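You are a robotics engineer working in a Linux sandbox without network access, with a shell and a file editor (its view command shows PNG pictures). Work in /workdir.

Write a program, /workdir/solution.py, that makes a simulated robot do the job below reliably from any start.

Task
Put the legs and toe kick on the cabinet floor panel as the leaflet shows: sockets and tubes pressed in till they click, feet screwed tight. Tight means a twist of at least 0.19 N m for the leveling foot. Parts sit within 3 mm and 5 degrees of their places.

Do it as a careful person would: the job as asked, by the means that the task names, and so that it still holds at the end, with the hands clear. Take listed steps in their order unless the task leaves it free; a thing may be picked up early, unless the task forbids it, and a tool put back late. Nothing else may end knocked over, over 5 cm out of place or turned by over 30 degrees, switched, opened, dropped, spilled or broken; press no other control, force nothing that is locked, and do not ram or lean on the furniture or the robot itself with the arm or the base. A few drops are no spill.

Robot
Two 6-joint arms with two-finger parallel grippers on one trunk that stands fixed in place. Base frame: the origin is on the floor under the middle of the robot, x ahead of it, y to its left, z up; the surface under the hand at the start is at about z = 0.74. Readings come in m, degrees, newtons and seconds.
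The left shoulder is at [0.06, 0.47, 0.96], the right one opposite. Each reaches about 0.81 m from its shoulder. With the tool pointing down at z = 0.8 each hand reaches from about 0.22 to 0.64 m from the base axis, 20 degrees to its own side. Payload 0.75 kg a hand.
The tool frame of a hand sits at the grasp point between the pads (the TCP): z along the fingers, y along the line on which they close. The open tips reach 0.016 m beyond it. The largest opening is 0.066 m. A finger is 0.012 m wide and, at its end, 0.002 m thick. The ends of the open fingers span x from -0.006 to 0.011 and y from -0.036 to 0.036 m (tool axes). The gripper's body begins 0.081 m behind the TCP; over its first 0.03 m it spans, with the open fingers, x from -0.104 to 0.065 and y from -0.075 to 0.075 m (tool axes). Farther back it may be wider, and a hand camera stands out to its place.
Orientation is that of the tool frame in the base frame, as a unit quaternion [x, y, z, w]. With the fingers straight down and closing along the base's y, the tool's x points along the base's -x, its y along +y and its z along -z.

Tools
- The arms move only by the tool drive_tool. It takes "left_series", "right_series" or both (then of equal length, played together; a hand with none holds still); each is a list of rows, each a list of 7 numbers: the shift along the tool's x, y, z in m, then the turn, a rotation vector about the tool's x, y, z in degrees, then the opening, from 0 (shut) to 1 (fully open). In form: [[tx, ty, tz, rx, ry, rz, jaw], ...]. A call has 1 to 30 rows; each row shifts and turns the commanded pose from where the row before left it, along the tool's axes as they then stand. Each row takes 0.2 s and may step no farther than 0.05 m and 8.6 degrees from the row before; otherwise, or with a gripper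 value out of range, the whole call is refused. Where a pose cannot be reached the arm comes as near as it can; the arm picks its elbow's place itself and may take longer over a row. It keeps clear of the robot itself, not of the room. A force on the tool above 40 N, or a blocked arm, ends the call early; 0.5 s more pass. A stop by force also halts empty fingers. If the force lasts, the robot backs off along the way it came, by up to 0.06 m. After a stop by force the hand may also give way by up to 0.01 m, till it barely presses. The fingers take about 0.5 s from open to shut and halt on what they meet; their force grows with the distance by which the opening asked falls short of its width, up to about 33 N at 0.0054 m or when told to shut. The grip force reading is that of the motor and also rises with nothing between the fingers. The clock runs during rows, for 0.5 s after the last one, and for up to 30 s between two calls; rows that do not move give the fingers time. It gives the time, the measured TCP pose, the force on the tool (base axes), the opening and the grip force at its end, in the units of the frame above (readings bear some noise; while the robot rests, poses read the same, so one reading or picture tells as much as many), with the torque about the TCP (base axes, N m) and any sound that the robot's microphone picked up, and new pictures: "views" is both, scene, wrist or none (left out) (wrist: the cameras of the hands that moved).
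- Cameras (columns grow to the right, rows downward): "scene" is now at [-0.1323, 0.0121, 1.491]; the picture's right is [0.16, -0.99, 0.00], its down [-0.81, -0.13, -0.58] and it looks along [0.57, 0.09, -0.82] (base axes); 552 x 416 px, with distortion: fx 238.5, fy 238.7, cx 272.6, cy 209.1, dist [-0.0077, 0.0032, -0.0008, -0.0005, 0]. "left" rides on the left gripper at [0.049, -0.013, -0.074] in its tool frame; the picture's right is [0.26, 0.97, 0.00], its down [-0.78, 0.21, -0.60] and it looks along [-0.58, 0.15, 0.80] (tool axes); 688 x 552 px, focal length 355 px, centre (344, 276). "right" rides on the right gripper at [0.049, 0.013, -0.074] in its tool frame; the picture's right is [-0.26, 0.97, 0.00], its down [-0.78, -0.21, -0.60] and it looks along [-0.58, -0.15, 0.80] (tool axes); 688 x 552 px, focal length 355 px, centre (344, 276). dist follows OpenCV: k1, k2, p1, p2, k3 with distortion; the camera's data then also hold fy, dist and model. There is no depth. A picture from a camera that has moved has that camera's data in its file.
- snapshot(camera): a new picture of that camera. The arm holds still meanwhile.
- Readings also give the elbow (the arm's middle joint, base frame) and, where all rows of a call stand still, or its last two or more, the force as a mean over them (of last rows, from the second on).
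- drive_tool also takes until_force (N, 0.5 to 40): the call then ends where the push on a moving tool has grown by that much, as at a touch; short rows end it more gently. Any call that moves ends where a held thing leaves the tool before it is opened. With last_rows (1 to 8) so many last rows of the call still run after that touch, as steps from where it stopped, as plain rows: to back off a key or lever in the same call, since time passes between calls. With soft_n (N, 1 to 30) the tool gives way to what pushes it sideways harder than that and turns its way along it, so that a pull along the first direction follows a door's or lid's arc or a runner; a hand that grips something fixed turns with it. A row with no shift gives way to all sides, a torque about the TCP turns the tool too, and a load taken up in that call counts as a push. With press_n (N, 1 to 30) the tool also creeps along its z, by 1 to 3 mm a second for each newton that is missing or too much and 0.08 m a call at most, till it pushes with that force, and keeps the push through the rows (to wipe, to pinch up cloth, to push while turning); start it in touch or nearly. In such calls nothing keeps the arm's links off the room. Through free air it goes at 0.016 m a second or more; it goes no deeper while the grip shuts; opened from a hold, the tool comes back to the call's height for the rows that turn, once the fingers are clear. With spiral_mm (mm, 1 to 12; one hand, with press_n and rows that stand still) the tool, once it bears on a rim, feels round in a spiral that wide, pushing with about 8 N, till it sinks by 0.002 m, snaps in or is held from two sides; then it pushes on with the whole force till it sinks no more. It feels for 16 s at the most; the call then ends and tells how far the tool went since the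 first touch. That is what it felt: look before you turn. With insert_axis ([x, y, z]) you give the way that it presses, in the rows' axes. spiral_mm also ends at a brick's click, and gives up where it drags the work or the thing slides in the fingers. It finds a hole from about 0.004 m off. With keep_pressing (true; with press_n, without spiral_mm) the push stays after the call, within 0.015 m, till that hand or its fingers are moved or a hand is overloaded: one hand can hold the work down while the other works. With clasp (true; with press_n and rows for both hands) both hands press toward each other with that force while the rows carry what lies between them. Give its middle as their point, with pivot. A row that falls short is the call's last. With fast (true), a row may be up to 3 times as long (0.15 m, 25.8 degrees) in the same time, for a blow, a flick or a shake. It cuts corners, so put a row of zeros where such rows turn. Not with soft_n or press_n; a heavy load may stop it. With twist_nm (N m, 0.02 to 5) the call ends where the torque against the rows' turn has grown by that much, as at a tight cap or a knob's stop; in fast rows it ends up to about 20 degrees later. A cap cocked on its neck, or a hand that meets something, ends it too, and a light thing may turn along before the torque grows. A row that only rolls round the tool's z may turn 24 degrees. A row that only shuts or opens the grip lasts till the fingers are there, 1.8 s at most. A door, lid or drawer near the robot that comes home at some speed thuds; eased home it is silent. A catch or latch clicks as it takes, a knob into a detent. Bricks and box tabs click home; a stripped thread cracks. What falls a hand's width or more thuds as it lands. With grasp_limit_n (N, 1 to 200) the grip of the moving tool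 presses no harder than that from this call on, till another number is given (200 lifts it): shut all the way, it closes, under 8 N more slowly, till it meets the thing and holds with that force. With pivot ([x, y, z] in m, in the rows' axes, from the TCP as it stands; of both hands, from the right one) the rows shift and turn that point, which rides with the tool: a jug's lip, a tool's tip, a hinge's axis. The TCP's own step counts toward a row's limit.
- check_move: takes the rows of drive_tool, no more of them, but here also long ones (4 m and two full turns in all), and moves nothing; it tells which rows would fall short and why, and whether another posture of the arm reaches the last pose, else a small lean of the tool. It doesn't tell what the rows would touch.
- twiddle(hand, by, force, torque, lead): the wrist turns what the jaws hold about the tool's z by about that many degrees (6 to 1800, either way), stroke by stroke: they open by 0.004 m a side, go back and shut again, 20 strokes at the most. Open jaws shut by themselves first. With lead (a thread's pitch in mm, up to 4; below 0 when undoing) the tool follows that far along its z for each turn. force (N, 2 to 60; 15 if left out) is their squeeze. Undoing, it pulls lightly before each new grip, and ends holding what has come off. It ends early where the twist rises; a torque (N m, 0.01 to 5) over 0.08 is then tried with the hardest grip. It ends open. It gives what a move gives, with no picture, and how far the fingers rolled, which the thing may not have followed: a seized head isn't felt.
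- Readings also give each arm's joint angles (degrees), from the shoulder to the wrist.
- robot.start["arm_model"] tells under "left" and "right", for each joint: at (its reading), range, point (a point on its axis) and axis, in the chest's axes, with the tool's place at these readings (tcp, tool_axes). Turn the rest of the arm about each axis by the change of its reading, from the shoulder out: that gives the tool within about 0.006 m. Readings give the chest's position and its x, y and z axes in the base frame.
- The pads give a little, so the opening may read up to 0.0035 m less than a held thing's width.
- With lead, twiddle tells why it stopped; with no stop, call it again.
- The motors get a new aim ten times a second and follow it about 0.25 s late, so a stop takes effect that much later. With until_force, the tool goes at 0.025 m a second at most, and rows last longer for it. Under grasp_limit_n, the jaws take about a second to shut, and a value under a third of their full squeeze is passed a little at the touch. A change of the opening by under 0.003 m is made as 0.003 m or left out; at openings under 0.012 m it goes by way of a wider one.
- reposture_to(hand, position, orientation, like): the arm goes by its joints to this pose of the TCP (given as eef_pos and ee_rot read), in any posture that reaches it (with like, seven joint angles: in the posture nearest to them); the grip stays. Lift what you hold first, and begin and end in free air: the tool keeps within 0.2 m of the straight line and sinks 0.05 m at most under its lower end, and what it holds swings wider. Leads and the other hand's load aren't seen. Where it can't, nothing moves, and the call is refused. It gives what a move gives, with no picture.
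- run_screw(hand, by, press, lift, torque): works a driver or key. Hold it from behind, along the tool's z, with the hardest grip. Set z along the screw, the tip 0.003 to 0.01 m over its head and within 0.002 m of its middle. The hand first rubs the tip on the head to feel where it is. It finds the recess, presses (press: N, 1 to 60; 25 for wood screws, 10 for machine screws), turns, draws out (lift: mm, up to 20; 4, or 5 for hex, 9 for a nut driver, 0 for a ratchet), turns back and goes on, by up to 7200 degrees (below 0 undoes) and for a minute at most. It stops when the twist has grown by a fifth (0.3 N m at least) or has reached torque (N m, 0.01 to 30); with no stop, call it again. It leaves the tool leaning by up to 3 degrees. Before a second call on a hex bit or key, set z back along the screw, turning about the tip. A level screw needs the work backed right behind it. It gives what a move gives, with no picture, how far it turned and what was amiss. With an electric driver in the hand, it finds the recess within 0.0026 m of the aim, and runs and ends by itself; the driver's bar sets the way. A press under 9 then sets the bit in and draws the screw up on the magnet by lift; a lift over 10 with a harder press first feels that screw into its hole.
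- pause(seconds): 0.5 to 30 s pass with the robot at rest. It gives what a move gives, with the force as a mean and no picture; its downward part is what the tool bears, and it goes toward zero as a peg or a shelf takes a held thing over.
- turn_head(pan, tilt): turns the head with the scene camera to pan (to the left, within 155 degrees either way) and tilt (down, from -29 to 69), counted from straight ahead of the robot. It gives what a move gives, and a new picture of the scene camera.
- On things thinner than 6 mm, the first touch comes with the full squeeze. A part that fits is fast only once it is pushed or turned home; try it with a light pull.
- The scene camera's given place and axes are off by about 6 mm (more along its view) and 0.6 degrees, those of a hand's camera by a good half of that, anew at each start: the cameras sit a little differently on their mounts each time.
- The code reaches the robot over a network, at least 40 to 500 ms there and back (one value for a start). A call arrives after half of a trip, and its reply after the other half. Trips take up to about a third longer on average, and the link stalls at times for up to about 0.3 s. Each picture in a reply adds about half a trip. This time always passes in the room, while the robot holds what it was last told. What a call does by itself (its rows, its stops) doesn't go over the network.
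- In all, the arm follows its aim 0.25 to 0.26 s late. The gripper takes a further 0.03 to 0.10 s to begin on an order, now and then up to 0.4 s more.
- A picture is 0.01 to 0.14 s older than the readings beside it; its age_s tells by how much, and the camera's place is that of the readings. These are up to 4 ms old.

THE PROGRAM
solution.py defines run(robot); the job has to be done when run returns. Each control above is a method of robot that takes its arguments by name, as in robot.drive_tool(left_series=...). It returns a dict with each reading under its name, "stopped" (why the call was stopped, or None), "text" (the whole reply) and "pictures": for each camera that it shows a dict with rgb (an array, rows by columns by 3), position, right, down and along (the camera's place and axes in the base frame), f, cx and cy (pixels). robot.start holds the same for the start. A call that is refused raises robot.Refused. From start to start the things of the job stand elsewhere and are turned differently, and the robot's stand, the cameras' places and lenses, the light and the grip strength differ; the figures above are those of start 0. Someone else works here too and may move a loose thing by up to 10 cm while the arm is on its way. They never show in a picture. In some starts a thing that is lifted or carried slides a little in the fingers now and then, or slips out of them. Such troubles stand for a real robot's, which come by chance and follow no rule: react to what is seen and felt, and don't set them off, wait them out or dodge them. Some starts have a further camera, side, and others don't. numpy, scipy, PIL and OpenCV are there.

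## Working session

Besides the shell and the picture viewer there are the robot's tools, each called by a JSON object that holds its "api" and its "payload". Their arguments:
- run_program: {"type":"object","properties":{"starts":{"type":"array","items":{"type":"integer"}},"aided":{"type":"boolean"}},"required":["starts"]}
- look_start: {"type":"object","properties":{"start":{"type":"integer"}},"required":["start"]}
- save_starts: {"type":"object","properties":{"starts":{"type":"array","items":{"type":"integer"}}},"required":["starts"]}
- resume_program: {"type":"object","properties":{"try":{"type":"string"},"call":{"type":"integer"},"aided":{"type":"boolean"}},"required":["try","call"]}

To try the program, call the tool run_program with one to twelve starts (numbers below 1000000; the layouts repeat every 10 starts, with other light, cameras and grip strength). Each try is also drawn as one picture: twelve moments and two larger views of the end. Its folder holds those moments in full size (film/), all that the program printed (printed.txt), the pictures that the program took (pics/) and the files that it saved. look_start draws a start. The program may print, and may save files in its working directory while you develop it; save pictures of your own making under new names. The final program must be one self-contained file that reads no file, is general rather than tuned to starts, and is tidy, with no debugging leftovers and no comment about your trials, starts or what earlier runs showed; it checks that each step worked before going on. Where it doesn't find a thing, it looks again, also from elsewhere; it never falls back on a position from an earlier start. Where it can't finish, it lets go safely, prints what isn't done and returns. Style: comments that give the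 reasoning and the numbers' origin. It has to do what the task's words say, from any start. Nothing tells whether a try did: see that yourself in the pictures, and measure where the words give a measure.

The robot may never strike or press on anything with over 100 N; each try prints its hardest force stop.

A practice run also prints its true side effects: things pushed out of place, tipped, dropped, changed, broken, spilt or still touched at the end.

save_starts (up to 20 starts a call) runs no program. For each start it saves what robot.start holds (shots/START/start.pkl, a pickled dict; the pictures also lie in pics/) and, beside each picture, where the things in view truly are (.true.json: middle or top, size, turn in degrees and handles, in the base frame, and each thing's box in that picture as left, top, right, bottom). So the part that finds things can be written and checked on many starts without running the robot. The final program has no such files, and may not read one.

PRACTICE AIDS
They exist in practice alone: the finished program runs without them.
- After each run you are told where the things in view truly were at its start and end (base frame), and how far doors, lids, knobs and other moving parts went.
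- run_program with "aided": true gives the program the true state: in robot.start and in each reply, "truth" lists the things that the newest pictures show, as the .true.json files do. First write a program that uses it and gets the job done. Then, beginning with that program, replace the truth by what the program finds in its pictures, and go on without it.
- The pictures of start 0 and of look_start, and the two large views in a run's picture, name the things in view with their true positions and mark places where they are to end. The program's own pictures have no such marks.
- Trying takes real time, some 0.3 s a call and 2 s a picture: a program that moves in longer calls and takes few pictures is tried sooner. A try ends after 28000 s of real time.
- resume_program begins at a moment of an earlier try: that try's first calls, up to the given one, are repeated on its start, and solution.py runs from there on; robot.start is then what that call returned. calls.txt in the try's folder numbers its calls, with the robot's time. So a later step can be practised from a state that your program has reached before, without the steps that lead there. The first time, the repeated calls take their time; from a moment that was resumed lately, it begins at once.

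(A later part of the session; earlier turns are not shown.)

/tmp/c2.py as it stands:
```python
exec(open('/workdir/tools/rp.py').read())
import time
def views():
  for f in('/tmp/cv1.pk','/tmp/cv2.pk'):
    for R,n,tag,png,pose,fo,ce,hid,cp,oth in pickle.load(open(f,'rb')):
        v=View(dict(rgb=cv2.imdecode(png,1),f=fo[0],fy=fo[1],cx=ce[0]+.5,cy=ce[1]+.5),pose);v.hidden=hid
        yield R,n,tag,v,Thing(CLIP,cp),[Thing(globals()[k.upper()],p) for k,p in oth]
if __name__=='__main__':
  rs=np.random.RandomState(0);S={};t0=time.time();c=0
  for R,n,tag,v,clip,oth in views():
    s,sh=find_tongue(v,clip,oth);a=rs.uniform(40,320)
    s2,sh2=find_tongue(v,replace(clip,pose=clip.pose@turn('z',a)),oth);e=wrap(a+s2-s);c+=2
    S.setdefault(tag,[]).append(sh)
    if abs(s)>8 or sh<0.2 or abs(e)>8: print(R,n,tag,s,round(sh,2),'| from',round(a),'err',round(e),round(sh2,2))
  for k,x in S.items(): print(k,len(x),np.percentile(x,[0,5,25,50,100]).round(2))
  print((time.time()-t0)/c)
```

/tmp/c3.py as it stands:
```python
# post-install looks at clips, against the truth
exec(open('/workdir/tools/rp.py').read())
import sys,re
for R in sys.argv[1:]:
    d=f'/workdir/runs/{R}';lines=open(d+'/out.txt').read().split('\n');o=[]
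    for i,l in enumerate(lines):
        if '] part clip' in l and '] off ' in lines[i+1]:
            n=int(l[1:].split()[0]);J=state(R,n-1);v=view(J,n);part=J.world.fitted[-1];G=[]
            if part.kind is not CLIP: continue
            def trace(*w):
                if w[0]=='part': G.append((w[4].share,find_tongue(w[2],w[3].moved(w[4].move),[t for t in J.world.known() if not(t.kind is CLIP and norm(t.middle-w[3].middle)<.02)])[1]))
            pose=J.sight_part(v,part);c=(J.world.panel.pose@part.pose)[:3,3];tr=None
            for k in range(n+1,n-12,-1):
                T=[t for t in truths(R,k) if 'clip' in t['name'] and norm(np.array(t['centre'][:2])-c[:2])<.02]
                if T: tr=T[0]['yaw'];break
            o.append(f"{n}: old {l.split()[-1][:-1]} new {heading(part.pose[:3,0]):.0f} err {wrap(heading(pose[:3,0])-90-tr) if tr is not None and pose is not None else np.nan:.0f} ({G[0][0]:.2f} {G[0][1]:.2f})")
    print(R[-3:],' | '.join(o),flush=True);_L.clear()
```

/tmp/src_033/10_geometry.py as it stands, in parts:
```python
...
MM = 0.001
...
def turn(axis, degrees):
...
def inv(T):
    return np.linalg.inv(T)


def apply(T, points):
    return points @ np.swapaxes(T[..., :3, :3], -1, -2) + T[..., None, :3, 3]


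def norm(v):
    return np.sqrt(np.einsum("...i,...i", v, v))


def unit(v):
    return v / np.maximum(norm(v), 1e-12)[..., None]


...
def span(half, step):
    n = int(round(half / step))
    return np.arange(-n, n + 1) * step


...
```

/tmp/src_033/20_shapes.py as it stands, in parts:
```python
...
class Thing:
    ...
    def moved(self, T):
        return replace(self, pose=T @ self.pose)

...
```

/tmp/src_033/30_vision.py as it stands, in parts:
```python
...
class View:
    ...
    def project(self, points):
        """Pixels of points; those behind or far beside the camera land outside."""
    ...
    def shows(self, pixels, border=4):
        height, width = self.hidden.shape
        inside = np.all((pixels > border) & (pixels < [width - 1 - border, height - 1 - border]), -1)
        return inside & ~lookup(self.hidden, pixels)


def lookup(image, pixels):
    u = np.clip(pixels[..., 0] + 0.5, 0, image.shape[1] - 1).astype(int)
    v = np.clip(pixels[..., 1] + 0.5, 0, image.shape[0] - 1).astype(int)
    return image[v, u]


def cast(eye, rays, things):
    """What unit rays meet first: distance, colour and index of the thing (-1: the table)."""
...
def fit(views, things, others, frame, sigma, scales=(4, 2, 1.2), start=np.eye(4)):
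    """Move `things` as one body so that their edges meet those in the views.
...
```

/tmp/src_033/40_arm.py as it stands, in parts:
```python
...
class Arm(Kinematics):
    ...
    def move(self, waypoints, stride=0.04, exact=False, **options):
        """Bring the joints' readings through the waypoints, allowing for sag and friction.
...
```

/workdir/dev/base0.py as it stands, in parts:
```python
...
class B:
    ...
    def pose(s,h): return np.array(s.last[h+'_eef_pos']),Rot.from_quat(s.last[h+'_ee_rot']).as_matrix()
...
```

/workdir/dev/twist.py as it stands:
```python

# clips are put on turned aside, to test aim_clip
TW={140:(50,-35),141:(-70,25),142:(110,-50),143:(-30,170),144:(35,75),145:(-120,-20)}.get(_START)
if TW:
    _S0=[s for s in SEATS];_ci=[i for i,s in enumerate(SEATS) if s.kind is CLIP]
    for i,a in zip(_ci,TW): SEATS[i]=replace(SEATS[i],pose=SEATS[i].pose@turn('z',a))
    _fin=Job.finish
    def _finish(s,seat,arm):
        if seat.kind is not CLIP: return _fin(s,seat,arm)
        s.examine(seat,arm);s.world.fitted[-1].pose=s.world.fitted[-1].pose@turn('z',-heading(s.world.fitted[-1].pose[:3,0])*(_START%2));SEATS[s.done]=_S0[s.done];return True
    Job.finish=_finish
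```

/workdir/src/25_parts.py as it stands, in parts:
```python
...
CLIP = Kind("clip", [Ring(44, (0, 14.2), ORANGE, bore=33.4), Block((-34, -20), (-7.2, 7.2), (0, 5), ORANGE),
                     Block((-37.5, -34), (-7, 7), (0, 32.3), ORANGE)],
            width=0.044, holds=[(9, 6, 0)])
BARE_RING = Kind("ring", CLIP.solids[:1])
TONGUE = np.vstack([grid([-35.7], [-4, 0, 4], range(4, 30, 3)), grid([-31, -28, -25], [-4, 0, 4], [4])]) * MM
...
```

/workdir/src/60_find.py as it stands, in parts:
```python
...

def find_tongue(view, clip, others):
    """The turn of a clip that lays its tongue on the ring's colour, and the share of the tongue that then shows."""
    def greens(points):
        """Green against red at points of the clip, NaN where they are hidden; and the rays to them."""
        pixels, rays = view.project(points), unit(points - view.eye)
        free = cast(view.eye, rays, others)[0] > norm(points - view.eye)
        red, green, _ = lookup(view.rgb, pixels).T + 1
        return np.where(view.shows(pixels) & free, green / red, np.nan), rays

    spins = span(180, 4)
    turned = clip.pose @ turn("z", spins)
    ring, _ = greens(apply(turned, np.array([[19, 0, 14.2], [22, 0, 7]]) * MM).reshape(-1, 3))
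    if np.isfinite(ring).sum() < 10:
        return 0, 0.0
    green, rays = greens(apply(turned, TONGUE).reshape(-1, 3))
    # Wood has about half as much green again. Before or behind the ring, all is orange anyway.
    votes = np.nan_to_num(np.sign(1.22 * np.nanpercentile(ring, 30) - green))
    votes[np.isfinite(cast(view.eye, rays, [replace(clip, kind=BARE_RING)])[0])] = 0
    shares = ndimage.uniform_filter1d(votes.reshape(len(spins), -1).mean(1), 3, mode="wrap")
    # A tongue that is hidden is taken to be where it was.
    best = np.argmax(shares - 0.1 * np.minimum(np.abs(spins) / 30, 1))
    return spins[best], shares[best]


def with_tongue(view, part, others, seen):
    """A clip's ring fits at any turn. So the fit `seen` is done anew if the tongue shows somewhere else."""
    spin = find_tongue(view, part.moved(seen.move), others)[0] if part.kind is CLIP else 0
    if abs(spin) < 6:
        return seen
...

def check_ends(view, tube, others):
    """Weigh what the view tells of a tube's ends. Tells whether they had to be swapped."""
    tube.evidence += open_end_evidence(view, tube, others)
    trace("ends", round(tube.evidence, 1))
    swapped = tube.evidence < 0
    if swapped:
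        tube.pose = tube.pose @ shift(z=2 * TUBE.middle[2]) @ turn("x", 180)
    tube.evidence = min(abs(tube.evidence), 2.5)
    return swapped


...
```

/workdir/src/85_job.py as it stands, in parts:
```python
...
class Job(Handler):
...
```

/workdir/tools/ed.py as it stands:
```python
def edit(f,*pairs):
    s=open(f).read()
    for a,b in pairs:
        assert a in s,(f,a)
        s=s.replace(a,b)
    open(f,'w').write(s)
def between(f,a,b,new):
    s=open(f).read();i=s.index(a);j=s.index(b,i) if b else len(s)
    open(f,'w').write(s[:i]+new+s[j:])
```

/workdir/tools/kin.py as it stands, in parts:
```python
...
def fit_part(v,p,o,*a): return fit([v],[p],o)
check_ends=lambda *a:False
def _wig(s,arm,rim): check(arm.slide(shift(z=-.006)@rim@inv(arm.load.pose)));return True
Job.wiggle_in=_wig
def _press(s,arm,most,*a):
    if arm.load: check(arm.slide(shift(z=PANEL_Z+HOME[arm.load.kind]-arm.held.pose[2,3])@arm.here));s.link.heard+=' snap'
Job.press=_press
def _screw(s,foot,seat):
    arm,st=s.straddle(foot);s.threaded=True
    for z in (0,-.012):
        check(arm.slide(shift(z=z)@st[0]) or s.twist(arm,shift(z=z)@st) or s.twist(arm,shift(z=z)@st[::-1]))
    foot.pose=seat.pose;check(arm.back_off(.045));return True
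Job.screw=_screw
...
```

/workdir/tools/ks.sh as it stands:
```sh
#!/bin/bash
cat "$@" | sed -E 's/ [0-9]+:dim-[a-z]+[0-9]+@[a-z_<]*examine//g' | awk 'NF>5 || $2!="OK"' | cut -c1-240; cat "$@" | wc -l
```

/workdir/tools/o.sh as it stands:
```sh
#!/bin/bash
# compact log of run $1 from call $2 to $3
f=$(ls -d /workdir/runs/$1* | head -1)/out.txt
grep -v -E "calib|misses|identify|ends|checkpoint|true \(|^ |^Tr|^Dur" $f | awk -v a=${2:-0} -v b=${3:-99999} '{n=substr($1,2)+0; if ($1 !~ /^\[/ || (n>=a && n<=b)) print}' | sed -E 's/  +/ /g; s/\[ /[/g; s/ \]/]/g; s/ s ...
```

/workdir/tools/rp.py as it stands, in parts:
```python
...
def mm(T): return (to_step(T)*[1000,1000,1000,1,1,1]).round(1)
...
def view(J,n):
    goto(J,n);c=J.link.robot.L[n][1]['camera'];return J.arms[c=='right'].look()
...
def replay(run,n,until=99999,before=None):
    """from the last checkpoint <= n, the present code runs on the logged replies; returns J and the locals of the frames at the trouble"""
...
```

{"api": "run_program", "payload": {"starts": [140,141,142,143,144,145], "aided": true}}

```text
start 140: the program ran to its end; ended at 587 s after 317 calls; force stops 0; side effects: none; picture: runs/034_start140/film.png
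truly, at the start (base frame, m): cabinet floor panel middle [0.362, 0.261, 0.749], turned -87.0 degrees; toe kick clip middle [0.559, 0.536, 0.757], turned 7.0 degrees; toe kick clip middle [0.522, 0.626, 0.757], turned 150.0 degrees; toe kick board middle [0.54, 0.238, 0.789], turned -92.0 degrees; leg socket middle [0.41, 0.617, 0.759], turned 141.0 degrees; leg tube middle [0.46, -0.125, 0.755], turned 24.0 degrees; leveling foot middle [0.285, -0.077, 0.757], turned -24.0 degrees; leg socket middle [0.478, 0.515, 0.759], turned -111.0 degrees; leg tube middle [0.378, -0.062, 0.755], turned 160.0 degrees; leveling foot middle [0.295, -0.193, 0.757], turned -67.0 degrees; leg socket middle [0.294, 0.515, 0.759], turned -70.0 degrees; leg tube middle [0.618, 0.068, 0.755], turned -102.0 degrees; leveling foot middle [0.67, 0.21, 0.757], turned 82.0 degrees; leg socket middle [0.299, 0.673, 0.759], turned -129.0 degrees; leg tube middle [0.628, -0.092, 0.755], turned 179.0 degrees; leveling foot middle [0.283, 0.008, 0.757], turned -122.0 degrees
truly, at the end (base frame, m): cabinet floor panel middle [0.361, 0.261, 0.749], turned -87.0 degrees; toe kick clip middle [0.281, 0.392, 0.803], turned -87.0 degrees; toe kick clip middle [0.293, 0.123, 0.803], turned -88.0 degrees; toe kick board middle [0.252, 0.255, 0.807], turned -88.0 degrees; leg tube middle [0.46, -0.125, 0.755], turned 24.0 degrees; leveling foot middle [0.285, -0.077, 0.757], turned -24.0 degrees; leg socket middle [0.477, 0.566, 0.759], turned -108.0 degrees; leg tube middle [0.301, 0.123, 0.806], turned -72.0 degrees; leveling foot middle [0.295, -0.193, 0.757], turned -67.0 degrees; leg socket middle [0.294, 0.515, 0.759], turned -70.0 degrees; leg tube middle [0.289, 0.393, 0.806], turned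 -99.0 degrees; leveling foot middle [0.67, 0.21, 0.757], turned 82.0 degrees; leg tube middle [0.628, -0.092, 0.755], turned 179.0 degrees; leveling foot middle [0.283, 0.008, 0.757], turned -122.0 degrees
While fitting the socket at the front right: the socket is not where it was
The legs and the toe kick are on.

start 141: the program ran to its end; ended at 549 s after 318 calls; force stops 0; side effects: none; picture: runs/034_start141/film.png
truly, at the start (base frame, m): cabinet floor panel middle [0.425, 0.2, 0.749], turned -90.0 degrees; toe kick clip middle [0.309, 0.465, 0.757], turned -108.0 degrees; toe kick clip middle [0.41, 0.454, 0.757], turned -57.0 degrees; toe kick board middle [0.642, 0.173, 0.789], turned -100.0 degrees; leg socket middle [0.445, 0.597, 0.759], turned 78.0 degrees; leg tube middle [0.324, -0.242, 0.755], turned -22.0 degrees; leveling foot middle [0.537, -0.167, 0.757], turned -157.0 degrees; leg socket middle [0.296, 0.552, 0.759], turned -86.0 degrees; leg tube middle [0.335, -0.078, 0.755], turned 76.0 degrees; leveling foot middle [0.407, -0.239, 0.757], turned 152.0 degrees; leg socket middle [0.56, 0.485, 0.759], turned 61.0 degrees; leg tube middle [0.425, -0.141, 0.755], turned -96.0 degrees; leveling foot middle [0.533, -0.077, 0.757], turned 31.0 degrees; leg socket middle [0.325, 0.688, 0.759], turned 153.0 degrees; leg tube middle [0.57, -0.279, 0.755], turned -113.0 degrees; leveling foot middle [0.639, -0.138, 0.757], turned -89.0 degrees
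truly, at the end (base frame, m): cabinet floor panel middle [0.425, 0.2, 0.749], turned -90.0 degrees; toe kick board middle [0.317, 0.199, 0.807], turned -90.0 degrees; leg socket middle [0.445, 0.597, 0.759], turned 78.0 degrees; leg tube middle [0.324, -0.242, 0.755], turned -22.0 degrees; leveling foot middle [0.537, -0.167, 0.757], turned -157.0 degrees; leg socket middle [0.296, 0.552, 0.759], turned -86.0 degrees; leg tube middle [0.359, 0.335, 0.806], turned -164.0 degrees; leveling foot middle [0.407, -0.239, 0.757], turned 152.0 degrees; leg tube middle [0.425, -0.141, 0.755], turned -96.0 degrees; leveling foot middle [0.533, -0.077, 0.757], turned 31.0 degrees; leg tube middle [0.359, 0.065, 0.806], turned -165.0 degrees; leveling foot middle [0.639, -0.138, 0.757], turned -89.0 degrees
While fitting the board: the clip at the front right can't be made out
The legs and the toe kick are on.

start 142: the program ran to its end; ended at 657 s after 372 calls; force stops 0; side effects: none; picture: runs/034_start142/film.png
truly, at the start (base frame, m): cabinet floor panel middle [0.416, 0.133, 0.749], turned -92.0 degrees; toe kick clip middle [0.385, 0.479, 0.757], turned -2.0 degrees; toe kick clip middle [0.434, 0.601, 0.757], turned -79.0 degrees; toe kick board middle [0.613, 0.223, 0.789], turned -84.0 degrees; leg socket middle [0.322, 0.388, 0.759], turned -13.0 degrees; leg tube middle [0.675, -0.247, 0.755], turned -21.0 degrees; leveling foot middle [0.412, -0.125, 0.757], turned -76.0 degrees; leg socket middle [0.299, 0.483, 0.759], turned 61.0 degrees; leg tube middle [0.599, -0.349, 0.755], turned -107.0 degrees; leveling foot middle [0.634, -0.142, 0.757], turned 113.0 degrees; leg socket middle [0.477, 0.469, 0.759], turned 83.0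 degrees; leg tube middle [0.636, -0.047, 0.755], turned -104.0 degrees; leveling foot middle [0.545, -0.162, 0.757], turned -128.0 degrees; leg socket middle [0.561, 0.485, 0.759], turned 168.0 degrees; leg tube middle [0.467, -0.268, 0.755], turned 58.0 degrees; leveling foot middle [0.311, -0.202, 0.757], turned -27.0 degrees
truly, at the end (base frame, m): cabinet floor panel middle [0.415, 0.134, 0.749], turned -92.0 degrees; toe kick board middle [0.307, 0.139, 0.807], turned -92.0 degrees; leg socket middle [0.322, 0.388, 0.759], turned -13.0 degrees; leg tube middle [0.675, -0.247, 0.755], turned -21.0 degrees; leveling foot middle [0.412, -0.125, 0.757], turned -76.0 degrees; leg socket middle [0.299, 0.483, 0.759], turned 61.0 degrees; leg tube middle [0.354, 0.271, 0.806], turned 133.0 degrees; leveling foot middle [0.634, -0.142, 0.757], turned 113.0 degrees; leg tube middle [0.636, -0.047, 0.755], turned -104.0 degrees; leveling foot middle [0.545, -0.162, 0.757], turned -128.0 degrees; leg tube middle [0.344, 0.002, 0.806], turned 164.0 degrees; leveling foot middle [0.311, -0.202, 0.757], turned -27.0 degrees
The legs and the toe kick are on.

start 143: the program ran to its end; ended at 680 s after 378 calls; force stops 0; side effects: none; picture: runs/034_start143/film.png
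truly, at the start (base frame, m): cabinet floor panel middle [0.406, 0.228, 0.749], turned -91.0 degrees; toe kick clip middle [0.587, 0.629, 0.757], turned -155.0 degrees; toe kick clip middle [0.587, 0.463, 0.757], turned -3.0 degrees; toe kick board middle [0.636, 0.148, 0.789], turned -98.0 degrees; leg socket middle [0.333, 0.523, 0.759], turned -90.0 degrees; leg tube middle [0.387, -0.009, 0.755], turned 85.0 degrees; leveling foot middle [0.534, -0.025, 0.757], turned 161.0 degrees; leg socket middle [0.293, 0.652, 0.759], turned -78.0 degrees; leg tube middle [0.312, -0.285, 0.755], turned 59.0 degrees; leveling foot middle [0.352, -0.11, 0.757], turned -99.0 degrees; leg socket middle [0.429, 0.504, 0.759], turned -153.0 degrees; leg tube middle [0.466, -0.126, 0.755], turned -178.0 degrees; leveling foot middle [0.623, -0.119, 0.757], turned -153.0 degrees; leg socket middle [0.42, 0.593, 0.759], turned -107.0 degrees; leg tube middle [0.445, -0.251, 0.755], turned 69.0 degrees; leveling foot middle [0.614, -0.238, 0.757], turned 110.0 degrees
truly, at the end (base frame, m): cabinet floor panel middle [0.405, 0.228, 0.749], turned -91.0 degrees; toe kick board middle [0.297, 0.229, 0.807], turned -91.0 degrees; leg socket middle [0.333, 0.523, 0.759], turned -90.0 degrees; leg tube middle [0.387, -0.009, 0.755], turned 85.0 degrees; leveling foot middle [0.534, -0.025, 0.757], turned 161.0 degrees; leg socket middle [0.293, 0.652, 0.759], turned -78.0 degrees; leg tube middle [0.336, 0.094, 0.806], turned -166.0 degrees; leveling foot middle [0.352, -0.11, 0.757], turned -99.0 degrees; leg tube middle [0.466, -0.126, 0.755], turned -178.0 degrees; leveling foot middle [0.623, -0.119, 0.757], turned -153.0 degrees; leg tube middle [0.343, 0.365, 0.806], turned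 -167.0 degrees; leveling foot middle [0.614, -0.238, 0.757], turned 110.0 degrees
While fitting the board: the clip at the front right can't be made out
While fitting the board: the clip at the front left can't be made out
The legs and the toe kick are on.

start 144: the program ran to its end; ended at 622 s after 338 calls; force stops 0; side effects: none; picture: runs/034_start144/film.png
truly, at the start (base frame, m): cabinet floor panel middle [0.419, 0.224, 0.749], turned -91.0 degrees; toe kick clip middle [0.584, 0.487, 0.757], turned 70.0 degrees; toe kick clip middle [0.476, 0.654, 0.757], turned -71.0 degrees; toe kick board middle [0.659, 0.174, 0.789], turned 88.0 degrees; leg socket middle [0.294, 0.499, 0.759], turned 173.0 degrees; leg tube middle [0.317, -0.077, 0.755], turned 1.0 degrees; leveling foot middle [0.438, -0.028, 0.757], turned 90.0 degrees; leg socket middle [0.385, 0.468, 0.759], turned 170.0 degrees; leg tube middle [0.567, -0.157, 0.755], turned 52.0 degrees; leveling foot middle [0.375, -0.191, 0.757], turned -173.0 degrees; leg socket middle [0.492, 0.5, 0.759], turned 173.0 degrees; leg tube middle [0.398, -0.106, 0.755], turned 71.0 degrees; leveling foot middle [0.574, -0.244, 0.757], turned -3.0 degrees; leg socket middle [0.367, 0.686, 0.759], turned 164.0 degrees; leg tube middle [0.391, -0.293, 0.755], turned -84.0 degrees; leveling foot middle [0.673, -0.181, 0.757], turned 78.0 degrees
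truly, at the end (base frame, m): cabinet floor panel middle [0.417, 0.225, 0.749], turned -91.0 degrees; toe kick clip middle [0.34, 0.091, 0.803], turned -90.0 degrees; toe kick board middle [0.309, 0.226, 0.807], turned -91.0 degrees; leg socket middle [0.294, 0.499, 0.759], turned 173.0 degrees; leg tube middle [0.353, 0.361, 0.806], turned -150.0 degrees; leveling foot middle [0.438, -0.028, 0.757], turned 90.0 degrees; leg socket middle [0.353, 0.361, 0.767], turned 179.0 degrees; leg tube middle [0.567, -0.157, 0.755], turned 52.0 degrees; leveling foot middle [0.375, -0.191, 0.757], turned -173.0 degrees; leg socket middle [0.492, 0.5, 0.759], turned 173.0 degrees; leg tube middle [0.348, 0.091, 0.806], turned -150.0 degrees; leveling foot middle [0.574, -0.244, 0.757], turned -3.0 degrees; leg socket middle [0.348, 0.091, 0.767], turned 89.0 degrees; leg tube middle [0.391, -0.293, 0.755], turned -84.0 degrees; leveling foot middle [0.673, -0.181, 0.757], turned 78.0 degrees
While fitting the board: the clip at the front left can't be made out
The legs and the toe kick are on.

start 145: the program ran to its end; ended at 826 s after 389 calls; force stops 0; side effects: none; picture: runs/034_start145/film.png
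truly, at the start (base frame, m): cabinet floor panel middle [0.425, 0.1, 0.749], turned -90.0 degrees; toe kick clip middle [0.679, 0.096, 0.757], turned 115.0 degrees; toe kick clip middle [0.505, 0.495, 0.757], turned -78.0 degrees; toe kick board middle [0.601, 0.1, 0.789], turned -90.0 degrees; leg socket middle [0.405, 0.459, 0.759], turned -68.0 degrees; leg tube middle [0.462, -0.247, 0.755], turned -152.0 degrees; leveling foot middle [0.554, -0.2, 0.757], turned -149.0 degrees; leg socket middle [0.328, 0.37, 0.759], turned -160.0 degrees; leg tube middle [0.351, -0.124, 0.755], turned 80.0 degrees; leveling foot middle [0.656, -0.146, 0.757], turned -42.0 degrees; leg socket middle [0.392, 0.608, 0.759], turned 96.0 degrees; leg tube middle [0.355, -0.179, 0.755], turned -111.0 degrees; leveling foot middle [0.331, -0.25, 0.757], turned -71.0 degrees; leg socket middle [0.538, 0.415, 0.759], turned 1.0 degrees; leg tube middle [0.351, -0.337, 0.755], turned 103.0 degrees; leveling foot middle [0.513, -0.374, 0.757], turned 39.0 degrees
truly, at the end (base frame, m): cabinet floor panel middle [0.423, 0.102, 0.749], turned -90.0 degrees; toe kick clip middle [0.349, -0.033, 0.803], turned -90.0 degrees; toe kick board middle [0.316, 0.102, 0.807], turned -90.0 degrees; leg tube middle [0.356, -0.033, 0.806], turned -136.0 degrees; leveling foot middle [0.554, -0.2, 0.757], turned -149.0 degrees; leg socket middle [0.328, 0.37, 0.759], turned -160.0 degrees; leg tube middle [0.351, -0.124, 0.755], turned 80.0 degrees; leveling foot middle [0.656, -0.146, 0.757], turned -42.0 degrees; leg socket middle [0.392, 0.608, 0.759], turned 96.0 degrees; leg tube middle [0.355, -0.179, 0.755], turned -111.0 degrees; leveling foot middle [0.331, -0.25, 0.757], turned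 -71.0 degrees; leg tube middle [0.358, 0.237, 0.806], turned 119.0 degrees; leveling foot middle [0.513, -0.374, 0.757], turned 39.0 degrees
While fitting the clip at the front right: the clip can't be made out in the fingers
While fitting the board: the clip at the front right can't be made out
The legs and the toe kick are on.
```

```bash
cd /workdir; for r in 140 141 142 143 144 145; do echo -n "$r: "; tools/o.sh 034_start$r | grep -E "clip miss|nudged|TROUBLE" | awk '/nudged/{printf "* ";next} /TROUBLE/{printf "T ";next} {printf "%d ", $6}'; echo; grep -E "true \(" runs/034_start$r/out.txt | grep clip | tail -1 | cut -c1-220; done; tools/o.sh 034_start145 | grep -B8 -A2 "in the fingers" | cut -c1-120;  tools/o.sh 034_start144 | grep -B6 -A1 "made out" | cut -c1-120
```

```text
140: T 51 * 35 * 25 * 12 * -3 -3 * 0 -33 * -20 * -7 * 0 
[315 584s]    true ('panel', [0.361, 0.261, 0.749], -87, 0) ('clip', [0.281, 0.392, 0.803], -87, 0) ('clip', [0.293, 0.123, 0.803], -88, 0) ('board', [0.252, 0.255, 0.807], -88, 0)
141: -68 -69 * -52 * T -42 * -30 * -11 * -3 * -3 * -1 24 24 * 8 * 0 
[316 546s]    true ('panel', [0.425, 0.2, 0.749], -90, 0) ('clip', [0.351, 0.336, 0.803], -89, 0) ('clip', [0.351, 0.065, 0.803], -90, 0) ('board', [0.317, 0.199, 0.807], -90, 0)
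142: 110 * 95 * 82 * 68 * 57 * 46 * 34 * 22 * 7 * 4 * 3 -49 * -35 * -24 * -11 * -1 
[370 655s]    true ('panel', [0.415, 0.134, 0.749], -92, 0) ('clip', [0.336, 0.002, 0.803], -91, 0) ('board', [0.307, 0.139, 0.807], -92, 0)
143: -29 T -30 * -15 * -4 * 0 T 0 169 * 156 * 145 * 131 * 117 * 104 * 92 * 79 * 66 * 47 * 38 * 24 * 12 * 0 
[360 653s]    true ('panel', [0.405, 0.228, 0.749], -91, 0) ('clip', [0.335, 0.365, 0.803], -92, 0) ('clip', [0.328, 0.095, 0.803], -92, 0) ('board', [0.29, 0.228, 0.849], -92, 0)
144: 36 * 18 * 9 * 0 74 * 58 * 47 * 31 * T 0 23 * 5 * -2 -3 * 0 
[336 619s]    true ('panel', [0.417, 0.225, 0.749], -91, 0) ('clip', [0.34, 0.091, 0.803], -90, 0) ('board', [0.309, 0.226, 0.807], -91, 0)
145: T -122 -121 * -106 * -95 * -79 * T -66 * -48 * -10 -9 * 1 1 * -14 -14 * 0 -20 -20 * -9 * -1 
[387 822s]    true ('panel', [0.423, 0.102, 0.749], -90, 0) ('clip', [0.349, -0.033, 0.803], -90, 0) ('board', [0.316, 0.102, 0.807], -90, 0)
[186 420s] gripped 0.0421 [-1.4 0.3 4.5]
[188 422s] held clip 0.85 n 373 [-0.2 0.2 -0.4 -0.5 0.3 -0.1]
[190 429s] held clip 0.88 n 371 [-0. -0. 0.1 -0.2 0.2 -0.1]
[190 429s] seat 0.90 n 258 [0.5 -0.4 -0.1 -0.1 -0.1 -0.]
[193 436s] over [-0.5 0.6 1.6 0. 0. 0.]
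[195 441s] wiggle [-1. -2. -10.5 -0.8 0.4 0.2] [-3.1 5.7 1.]
[196 443s] slid [-0.3 -1.7 7.8 -0.1 -0.1 0.1] [3.7 -7.1 3.1]
[197 443s] held clip 0.38 n 104 [0. -0.1 -0.4 -0.2 -1.3 7.5]
[197 443s] TROUBLE the clip can't be made out in the fingers
[202 454s] held clip 0.85 n 373 [-0.1 0.1 -0.2 -0.4 -2. -0.6]
[204 458s] down [1.1 1.2 1.4 0.1 0. -0.2] [-4.3 5.3 7.9]
[264 503s] seat 0.76 n 340 [0.2 0.2 -0.1 -0.2 -0.2 0.1]
[264 503s] part clip 0.86 n 133 [-0.1 0.3 -0.3 0.3 0.3 -4.3]
[264 503s] clip miss -5.4 31.7 -1 left [3. 15. 16. 0. 180. 0.]
[267 510s] nudged 0.0312 0.0305 [1. 0.2 0.6 -0.3 0.1 -0.3]
[271 515s] seat 0.87 n 448 [-0.3 0.3 -0.3 -0.1 -0. 0.]
[271 515s] part clip 0.86 n 133 [0.2 -0.6 0.2 0.1 0.1 -0.3]
[271 515s] TROUBLE the clip at the front left can't be made out
[275 522s] panel [(-6, 0.4), (230, 0.84)]
```

```bash
cd /workdir && for r in 141 143 144 145; do n=$(grep "can't be made out" runs/034_start$r/out.txt | grep -v fingers | head -1 | sed 's/^\[//; s/ .*//'); echo $r $n; cp runs/034_start$r/d$(printf %04d $n)part.jpg /tmp/p$r.jpg; done; cp runs/034_start145/d0197held.jpg /tmp/p146.jpg; python3 -c "
import cv2,numpy as np
I=[cv2.imread(f'/tmp/p{r}.jpg') for r in (141,143,144,145,146)];I.append(0*I[0])
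cv2.imwrite('/tmp/m.png',cv2.resize(np.vstack([np.hstack(I[:3]),np.hstack(I[3:])]),None,fx=.8,fy=.8,interpolation=cv2.INTER_AREA))"
```

```text
141 225
143 209
144 271
145 289
```

View /tmp/m.png

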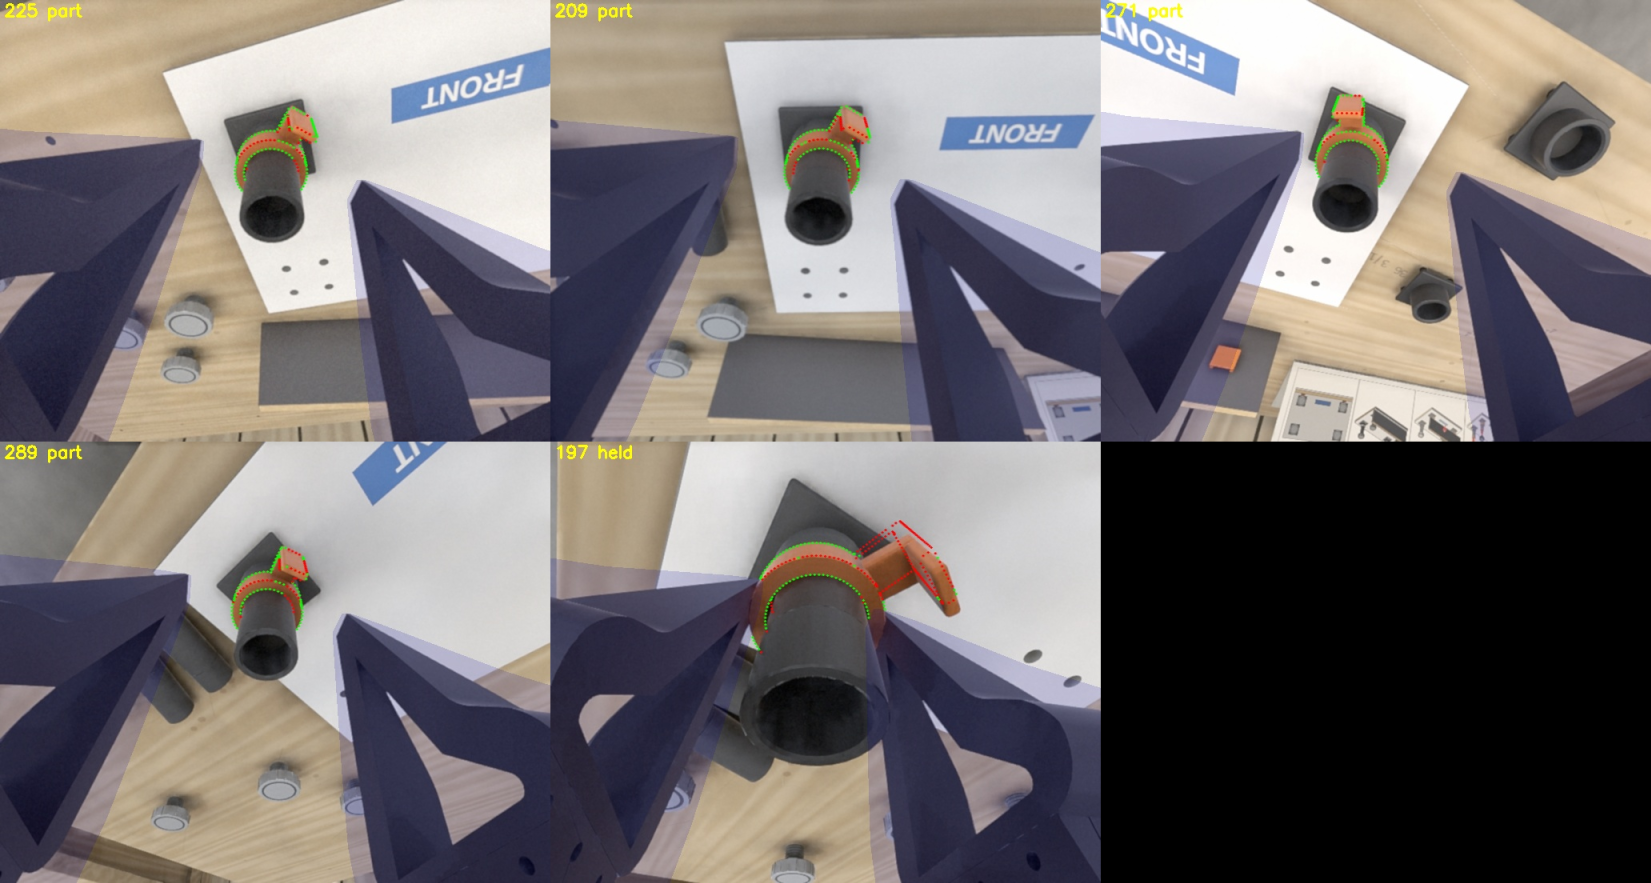

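```bash
cd /workdir && (timeout 560 python3 /tmp/c1.py /tmp/cv3.pk 034_start140 034_start141 034_start142 > /tmp/c1.txt 2>&1 & timeout 560 python3 /tmp/c1.py /tmp/cv4.pk 034_start143 034_start144 034_start145 > /tmp/c2.txt 2>&1; wait); cat /tmp/c1.txt /tmp/c2.txt | cut -c1-150; sed -i "s#for f in('/tmp/cv1.pk','/tmp/cv2.pk')#for f in sorted(glob.glob('/tmp/cv?.pk'))#" /tmp/c2.py; cat > /tmp/c4.py <<'E'
__name__='x';exec(open('/tmp/c2.py').read())
T=[];B=[];RR=[]
for R,n,tag,v,clip,oth in views():
    if R=='033_start108' and n>350: continue
    def cols(pts):
        px,rays=v.project(pts),unit(pts-v.eye);ok=v.shows(px)&(cast(v.eye,rays,oth)[0]>norm(pts-v.eye));return lookup(v.rgb,px),ok,rays
    c,ok,_=cols(apply(clip.pose@turn('z',span(180,4)),np.array([[19,0,14.2],[22,0,7]])*MM).reshape(-1,3));ring=c[ok]
    def feat(c): r,g,b=c.T+1;return np.stack([g/r,(g-b)/np.maximum(r-b,1),(r-b)/r,(r-g)/np.maximum(r-b,1),(2*g-b)/r,(1.6*g-.6*b)/r],1)
    ref=np.percentile(feat(ring),30,axis=0);RR.append(np.median(feat(ring),0))
    for a,L in((0,T),(60,B),(120,B),(180,B),(240,B),(300,B)):
        c,ok,rays=cols(apply(clip.pose@turn('z',a),TONGUE));ok&=~np.isfinite(cast(v.eye,rays,[replace(clip,kind=BARE_RING)])[0])
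        if a: ok&=~np.isfinite(cast(v.eye,rays,[clip])[0])
        if ok.sum()>8: L.append(np.r_[np.median(feat(c[ok]),0),np.median(feat(c[ok]),0)-RR[-1]])
T,B=np.array(T),np.array(B);np.set_printoptions(precision=2)
print('g/r hue sat 1-hue lin2 lin1.6 | same minus ring');print('ring',np.percentile(RR,[0,50,100],axis=0),sep='\n');print('tongue',len(T),np.percentile(T,[0,1,50,99,100],axis=0),sep='\n');print('back',len(B),np.percentile(B,[0,1,5,50],axis=0),sep='\n')
E
python3 /tmp/c4.py
```

```text
034_start140 21 0
034_start141 24 0
034_start142 26 0
034_start143 32 0
034_start144 25 0
034_start145 34 0
g/r hue sat 1-hue lin2 lin1.6 | same minus ring
ring
[[0.47 0.25 0.33 0.6  0.72 0.63]
 [0.52 0.33 0.73 0.67 0.76 0.67]
 [0.74 0.4  0.81 0.74 0.86 0.79]]
tongue
211
[[ 0.42  0.26  0.64  0.59  0.65  0.56 -0.2  -0.07 -0.12 -0.09 -0.12 -0.11]
 [ 0.43  0.27  0.65  0.6   0.67  0.58 -0.1  -0.05 -0.1  -0.05 -0.1  -0.1 ]
 [ 0.52  0.34  0.73  0.66  0.78  0.68  0.01  0.01 -0.01 -0.01  0.01  0.01]
 [ 0.59  0.4   0.84  0.73  0.86  0.75  0.06  0.05  0.14  0.05  0.05  0.05]
 [ 0.61  0.41  0.87  0.74  0.88  0.77  0.09  0.1   0.37  0.07  0.09  0.09]]
back
866
[[  0.77 -16.11  -0.23 -12.06   0.91   0.9    0.24 -16.44  -0.91 -12.72   0.14   0.24]
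 [  0.8  -15.33  -0.15 -11.31   0.96   0.93   0.28 -15.66  -0.84 -11.97   0.19   0.25]
 [  0.83  -7.69  -0.1   -9.1    0.97   0.95   0.3   -8.04  -0.8   -9.76   0.21   0.27]
 [  0.95   0.56   0.1    0.41   1.03   0.99   0.41   0.22  -0.56  -0.25   0.26   0.33]]
```

```bash
cd /workdir && sed 's/^out=\[\]/out=[];SEATS=[SEATS[i] for i in (2,3,6,7,8,9,14)]/' /tmp/c1.py > /tmp/c1b.py; (timeout 560 python3 /tmp/c1b.py /tmp/cv3.pk 034_start140 034_start141 034_start142 > /tmp/c1.txt 2>&1 & timeout 560 python3 /tmp/c1b.py /tmp/cv4.pk 034_start143 034_start144 034_start145 > /tmp/c2.txt 2>&1; wait); cat /tmp/c1.txt /tmp/c2.txt | cut -c1-150; python3 /tmp/c4.py
```

```text
034_start140 21 13
034_start141 24 19
034_start142 26 18
034_start143 32 24
034_start144 25 20
034_start145 34 25Traceback (most recent call last):
  File "/tmp/c4.py", line 9, in <module>
    ref=np.percentile(feat(ring),30,axis=0);RR.append(np.median(feat(ring),0))
    return _quantile_unchecked(
        a, q, axis, out, overwrite_input, method, keepdims, weights)
    return _ureduce(a,
                    func=_quantile_ureduce_func,
    ...<5 lines>...
                    overwrite_input=overwrite_input,
                    method=method)
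    r = func(a, **kwargs)
    result = _quantile(arr,
                       quantiles=q,
    ...<2 lines>...
                       out=out,
                       weights=wgt)
    slices_having_nans = np.isnan(arr[-1, ...])
                                  ~~~^^^^^^^^^
IndexError: index -1 is out of bounds for axis 0 with size 0
```

```bash
cd /workdir && sed -i 's/^    ref=np.percentile(feat(ring),30,axis=0);/    if len(ring)<10 or R.startswith("034") and tag!="part": continue\n    /' /tmp/c4.py && python3 /tmp/c4.py
```

```text
g/r hue sat 1-hue lin2 lin1.6 | same minus ring
ring
[[0.47 0.25 0.33 0.6  0.72 0.63]
 [0.52 0.33 0.72 0.67 0.75 0.66]
 [0.74 0.4  0.81 0.74 0.86 0.79]]
tongue
307
[[ 0.42  0.26  0.55  0.59  0.65  0.56 -0.2  -0.07 -0.18 -0.09 -0.12 -0.11]
 [ 0.43  0.27  0.56  0.6   0.68  0.59 -0.1  -0.05 -0.15 -0.05 -0.08 -0.09]
 [ 0.53  0.33  0.71  0.67  0.76  0.68  0.01  0.   -0.01 -0.    0.01  0.01]
 [ 0.6   0.4   0.83  0.73  0.86  0.75  0.09  0.05  0.14  0.05  0.04  0.05]
 [ 0.61  0.41  0.87  0.74  0.88  0.77  0.1   0.1   0.37  0.07  0.09  0.09]]
back
1224
[[  0.77 -16.11  -0.23 -12.06   0.91   0.9    0.24 -16.44  -0.91 -12.72   0.14   0.24]
 [  0.81 -15.13  -0.14 -11.06   0.96   0.94   0.28 -15.45  -0.84 -11.71   0.2    0.25]
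 [  0.83  -6.87  -0.09  -7.72   0.97   0.96   0.3   -7.2   -0.79  -8.37   0.22   0.28]
 [  0.97   0.52   0.05   0.42   1.01   0.99   0.46   0.19  -0.68  -0.25   0.25   0.33]]
```

```bash
cd /workdir && cat > /tmp/e.py <<'E'
exec(open('/workdir/tools/ed.py').read())
between('src/60_find.py','def find_tongue','def check_ends','''def find_tongue(view, clip, others):
    """The turn of a clip that lays its tongue on orange, and the share of the tongue that then shows."""
    spins = span(180, 4)
    points = apply(clip.pose @ turn("z", spins), TONGUE).reshape(-1, 3)
    pixels, rays = view.project(points), unit(points - view.eye)
    # Before or behind the ring, all is orange anyway.
    telling = (view.shows(pixels) & (cast(view.eye, rays, others)[0] > norm(points - view.eye))
               & np.isinf(cast(view.eye, rays, [replace(clip, kind=BARE_RING)])[0]))
    # The clip's green is at most 0.6 of its red; the wood's is about 0.8, and all else is grey.
    red, green, _ = lookup(view.rgb, pixels).T
    votes = (np.sign(0.7 * red - green) * telling).reshape(len(spins), -1)
    shares = ndimage.uniform_filter1d(votes.mean(1), 3, mode="wrap")
    # A tongue that is hidden is taken to be where it was.
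    best = np.argmax(shares - 0.1 * np.minimum(np.abs(spins) / 30, 1))
    return spins[best], shares[best]


def with_tongue(view, part, others, seen):
    """A clip's ring fits at any turn. So the fit `seen` is done anew if the tongue shows somewhere else."""
    spin = find_tongue(view, part.moved(seen.move), others)[0] if part.kind is CLIP else 0
    if not spin:
        return seen
    pose = seen.move @ part.pose @ turn("z", spin)
    again = fit([view], [replace(part, pose=pose)], others, pose, [0.001, 0.001, 0.001, 0.3, 0.3, 3])
    return replace(again, move=again.move @ pose @ inv(part.pose)) if abs(spin) > 6 or again.merit > seen.merit else seen


''')
E
python3 /tmp/e.py; python3 /tmp/c2.py | awk '!/held/ || $5>0.2 || $4!=0' | cut -c1-100 | tail -50; python3 /tmp/c3.py 033_start108 033_start115 033_start110 032_start100| cut -c1-200; cat > /tmp/a.py <<'E'
exec(open('/workdir/tools/rp.py').read())
SEATS=[SEATS[i] for i in (2,3,6,7,8,9,14)]
def trace(*w):
    if w[0]=='held': print(JJ[0].link.robot.n,w[0],round(w[4].share,2),mm(inv(w[5])@w[4].move@w[5]))
JJ=[0]
_S0=SEATS[4];SEATS[4]=replace(_S0,pose=_S0.pose@turn('z',-120))
replay('034_start145',190,199,before=lambda J:JJ.__setitem__(0,J))
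E
python3 /tmp/a.py
```

```text
033_start108 352 take -96 1.0 | from 159 err -1 1.0
033_start108 358 held -72 0.79 | from 221 err 1 0.75
033_start108 360 held -64 0.75 | from 163 err -1 0.92
033_start108 375 take -76 1.0 | from 310 err 2 1.0
033_start108 383 held -52 1.0 | from 147 err -1 1.0
033_start108 385 held -52 1.0 | from 262 err 2 1.0
033_start108 392 held -48 1.0 | from 188 err 0 1.0
033_start108 1193 part -52 1.0 | from 299 err -1 1.0
033_start108 1201 part -20 1.0 | from 60 err 0 1.0
032_start100 327 held 8 0.2 | from 230 err -10 0.16
034_start143 240 part 0 0.0 | from 109 err 1 0.0
034_start144 175 take 0 0.0 | from 261 err -99 0.0
take 57 [0.   0.86 1.   1.   1.  ]
held 141 [0.   0.06 0.88 1.   1.  ]
part 178 [0.   0.68 0.76 0.98 1.  ]
0.018923598401089932
108 350: old 1.2 new 1 err 0 (0.72 0.82) | 373: old 24.1 new -57 err 1 (0.75 0.90) | 398: old 0.8 new -51 err 1 (0.76 1.00)
115 362: old -3.9 new -4 err 1 (0.68 1.00) | 383: old -24.6 new -1 err 0 (0.55 0.78) | 410: old 0.1 new 0 err -0 (0.81 0.93)
110 324: old 1.6 new 2 err 1 (0.72 0.76) | 348: old 0.2 new 0 err 0 (0.76 0.46)
100 333: old  new 1 err 1 (0.75 0.81) | 355: old -0.1 new -0 err 1 (0.86 0.47)
188 held 0.85 [-0.2  0.2 -0.4 -0.5  0.3 -0.1]
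190 held 0.88 [-0.  -0.   0.1 -0.2  0.2 -0.1]
197 held 0.76 [-0.2 -0.1  0.3 -0.2 -1.6 -0.5]
ended at 199 Stop('end') ['advance', 'install', 'slide_on', 'push', 'command', 'call', 'f']
```

```bash
cd /workdir && sed -i 's/if abs(spin) > 6 or again.merit/if abs(spin) > 10 or again.merit/' src/60_find.py && sed -n 70,110p tools/kin.py | cut -c1-200
```

```text
_fin=Job.finish
def _finish(s,seat,arm):
    if seat.kind in(SOCKET,TUBE) and POKE: s.poke(s.world.fitted[-1])
    return _fin(s,seat,arm)
Job.finish=_finish;POKE=True
def _survey(s):
    for a in s.arms: s.park(a)
    for p in s.world.loose if s.world.table is None else []:
        if p.kind is not BOARD and not any(viewpoints(s.world,a,p.middle,(.2,.26,.34))[0].size for a in s.arms): NOTE.append('unseen '+p.kind.name)
Job.survey=_survey;Job.get_bearings=lambda s:None
_tk=Job.take
def _take(s,c): s.n+=1;_tk(s,c)
Job.take=_take
def draw_world(W,f='/tmp/m.png'):
    im=np.full((650,1400,3),255,np.uint8);P=lambda p:(int(700-(p[1]-.2)*1000),int(850-p[0]*1000))
    for t in W.known()+W.obstacles:
        for p in apply(t.pose,t.kind.outline): cv2.circle(im,P(p),1,dict(socket=(0,0,0),clip=(0,140,255),tube=(255,0,0),foot=(0,160,0)).get(t.kind.name,(120,120,120)),-1)
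    for p in W.table if W.table is not None else []: cv2.circle(im,P(p),0,(0,0,255))
    cv2.imwrite(f,im)
if __name__=='__main__':
  for seed in range(int(sys.argv[1]),int(sys.argv[2])):
    t=time.time();JJ=J=layout(seed);J.world.table=None;J.n=0;NOTE.clear();_p=print
    import io,contextlib
    try:
        with contextlib.redirect_stdout(sys.stdout if V else io.StringIO()): J.work();J.leave()
    except Stop: pass
    except Exception: NOTE.append('CRASH '+traceback.format_exc()[-300:])
    print(seed,'OK' if J.done==15 else f'FAIL{J.done}','n',J.n,'%.0fs'%(time.time()-t),*list(dict.fromkeys(NOTE)),flush=True)
    if V: draw_world(J.world)
```

```bash
cd /workdir && cat > /tmp/e.py <<'E'
exec(open('/workdir/tools/ed.py').read())
edit('tools/kin.py',('check_ends=lambda *a:False\n','''check_ends=lambda *a:False
with_tongue=lambda v,p,o,seen:seen
def find_tongue(view,clip,others):
    points=apply(clip.pose,TONGUE);rays=unit(points-view.eye)
    return 0,(view.shows(view.project(points))&(cast(view.eye,rays,others)[0]>norm(points-view.eye))&np.isinf(cast(view.eye,rays,[replace(clip,kind=BARE_RING)])[0])).mean()
_aim=Job.aim_clip
def _aimc(s,clip,seat):
    if not hasattr(clip,'crept'): clip.crept=1;clip.pose=clip.pose@turn('z',np.random.uniform(-70,70))
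    return _aim(s,clip,seat)
Job.aim_clip=_aimc
'''))
E
python3 /tmp/e.py; (timeout 560 python3 tools/kin.py 420 440 > /tmp/k1.txt 2>&1 &  timeout 560 python3 tools/kin.py 120 140 > /tmp/k2.txt 2>&1; wait); tools/ks.sh /tmp/k1.txt /tmp/k2.txt
```

```text
40
```

```bash
cd /workdir && for d in runs/0{30,32,33,34}_start*; do grep -m2 -E "\] board -?[0-9]+ " $d/out.txt | awk '{printf "%s ", $4}'; echo -n "| "; done | fold -w 200; echo; cat > /tmp/a.py <<'E'
import glob,re
# smallest tube-end evidence at the moment of taking
for d in sorted(glob.glob('/workdir/runs/03[023]_start*')):
    L=open(d+'/out.txt').read().split('\n');e=[float(L[i+1].split()[-1]) for i,l in enumerate(L[:-1]) if '] take tube' in l and 'ends' in L[i+1]]
    print(d[-3:],min(map(abs,e)),[x for x in e if x<0] or '',end=' | ')
E
python3 /tmp/a.py
```

```text
45 51 | 22 18 | 53 49 | 57 66 | 62 53 | 51 58 | 58 67 | 47 53 | 48 55 | 39 46 | 46 52 | 64 72 | 47 43 | 23 18 | 17 14 | 52 59 | 60 68 | 54 48 | 50 46 | 50 58 | 49 45 | 43 48 | 11 10 | 59 52 | 59 67 | 
56 49 | 31 36 | 48 55 | 53 59 | 4 1 | 45 52 | 10 5 | 11 6 | 51 46 | 50 57 | 64 53 | 47 54 | 
t80 5.5  | t81 5.5  | t82 5.5  | t83 2.9  | t84 5.5  | t85 5.5  | t86 5.5  | t87 5.2  | t88 2.5  | t89 3.7  | 100 5.5  | 101 5.5  | 102 4.1  | 103 3.2  | 104 5.5  | 105 5.5  | 106 5.5  | 107 5.5  | 108 4.2  | 109 2.5 [-4.4] | 108 5.5  | 110 5.5  | 111 5.5  | 112 4.0  | 113 3.1  | 114 0.5  | 115 5.5  | 116 5.5  | 117 5.5  | 118 2.5 [-3.0] | 119 2.8 [-2.8] | 
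```

```bash
cd /workdir && for r in 033_start112 033_start119 034_start141 034_start142 032_start104 030_start81; do echo -n "$r: "; grep -E "\] board -?[0-9]+ " runs/$r/out.txt | awk '{printf "%s%s(%s) ", $1,$4,$5}' | cut -c1-200; echo; done; grep -A3 -B3 "ends" runs/033_start114/out.txt | grep -E "ends|take tube|identify tube" | cut -c1-90
```

```text
033_start112: [359(1.0) [352(0.86) [3259(1.0) 

033_start119: [345(0.8) [352(0.93) [3352(0.93) [16526(0.77) [165-6(0.33) [16526(0.77) [16526(0.77) [16526(0.77) [165-10(0.28) 

034_start141: [311(0.58) [36(0.49) [344(0.89) [348(1.0) [3348(1.0) [22948(1.0) 

034_start142: [351(1.0) [346(0.89) [3351(1.0) 

032_start104: [317(0.63) [314(0.56) [359(1.0) [352(1.0) [3559(1.0) [7059(1.0) 

030_start81: [322(0.74) [318(0.64) [345(0.88) [348(1.0) [3248(1.0) [12448(1.0) 

[42 122s] identify tube share 0.35 n 35 [-2.4 -0.5 -0.3  0.  -0.   0.8]
[44 127s] identify tube share 0.81 n 35 [ 0.4 -4.2  0.5  0.   0.  -7.2]
[44 127s] ends 0.0
[46 132s] identify tube share 0.79 n 95 [ 1.6 -0.  -3.4  0.1  0.   1.3]
[46 132s] ends 1.8
[46 132s] identify tube share 0.78 n 77 [ 6.5 -2.5 -1.3  0.1  0.2 -3.5]
[46 132s] ends 1.7
[53 157s] identify tube share 0.69 n 82 [ 0.5  3.9 -1.5 -0.   0.   6.1]
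[53 157s] ends 3.0
[170 376s] take tube share 0.85 n 151 [-2.2  0.4 -1.2  0.   0.  -0.1]
[170 376s] ends 7.3
[195 431s] take tube share 0.93 n 175 [-2.3  1.3 -2.2  0.1  0.   0.1]
[195 431s] ends 4.8
[210 468s] take tube share 0.85 n 144 [ 0.7  1.5  0.   0.   0.  -0. ]
[210 468s] ends 5.5
[236 518s] take tube share 0.86 n 176 [ 1.4 -0.3 -2.4  0.  -0.1  0. ]
[236 518s] ends 5.5
[251 552s] take tube share 0.92 n 191 [ 4.   5.  -1.1  0.1  0.1  0. ]
[251 552s] ends 8.5
[276 605s] take tube share 0.84 n 169 [ 7.1 -6.8 -3.9 -0.  -0.  -0.3]
[276 605s] ends 0.5
[290 640s] take tube share 0.96 n 203 [-0.5 -0.2  0.9  0.2  0.   0.4]
[290 640s] ends 6.5
```

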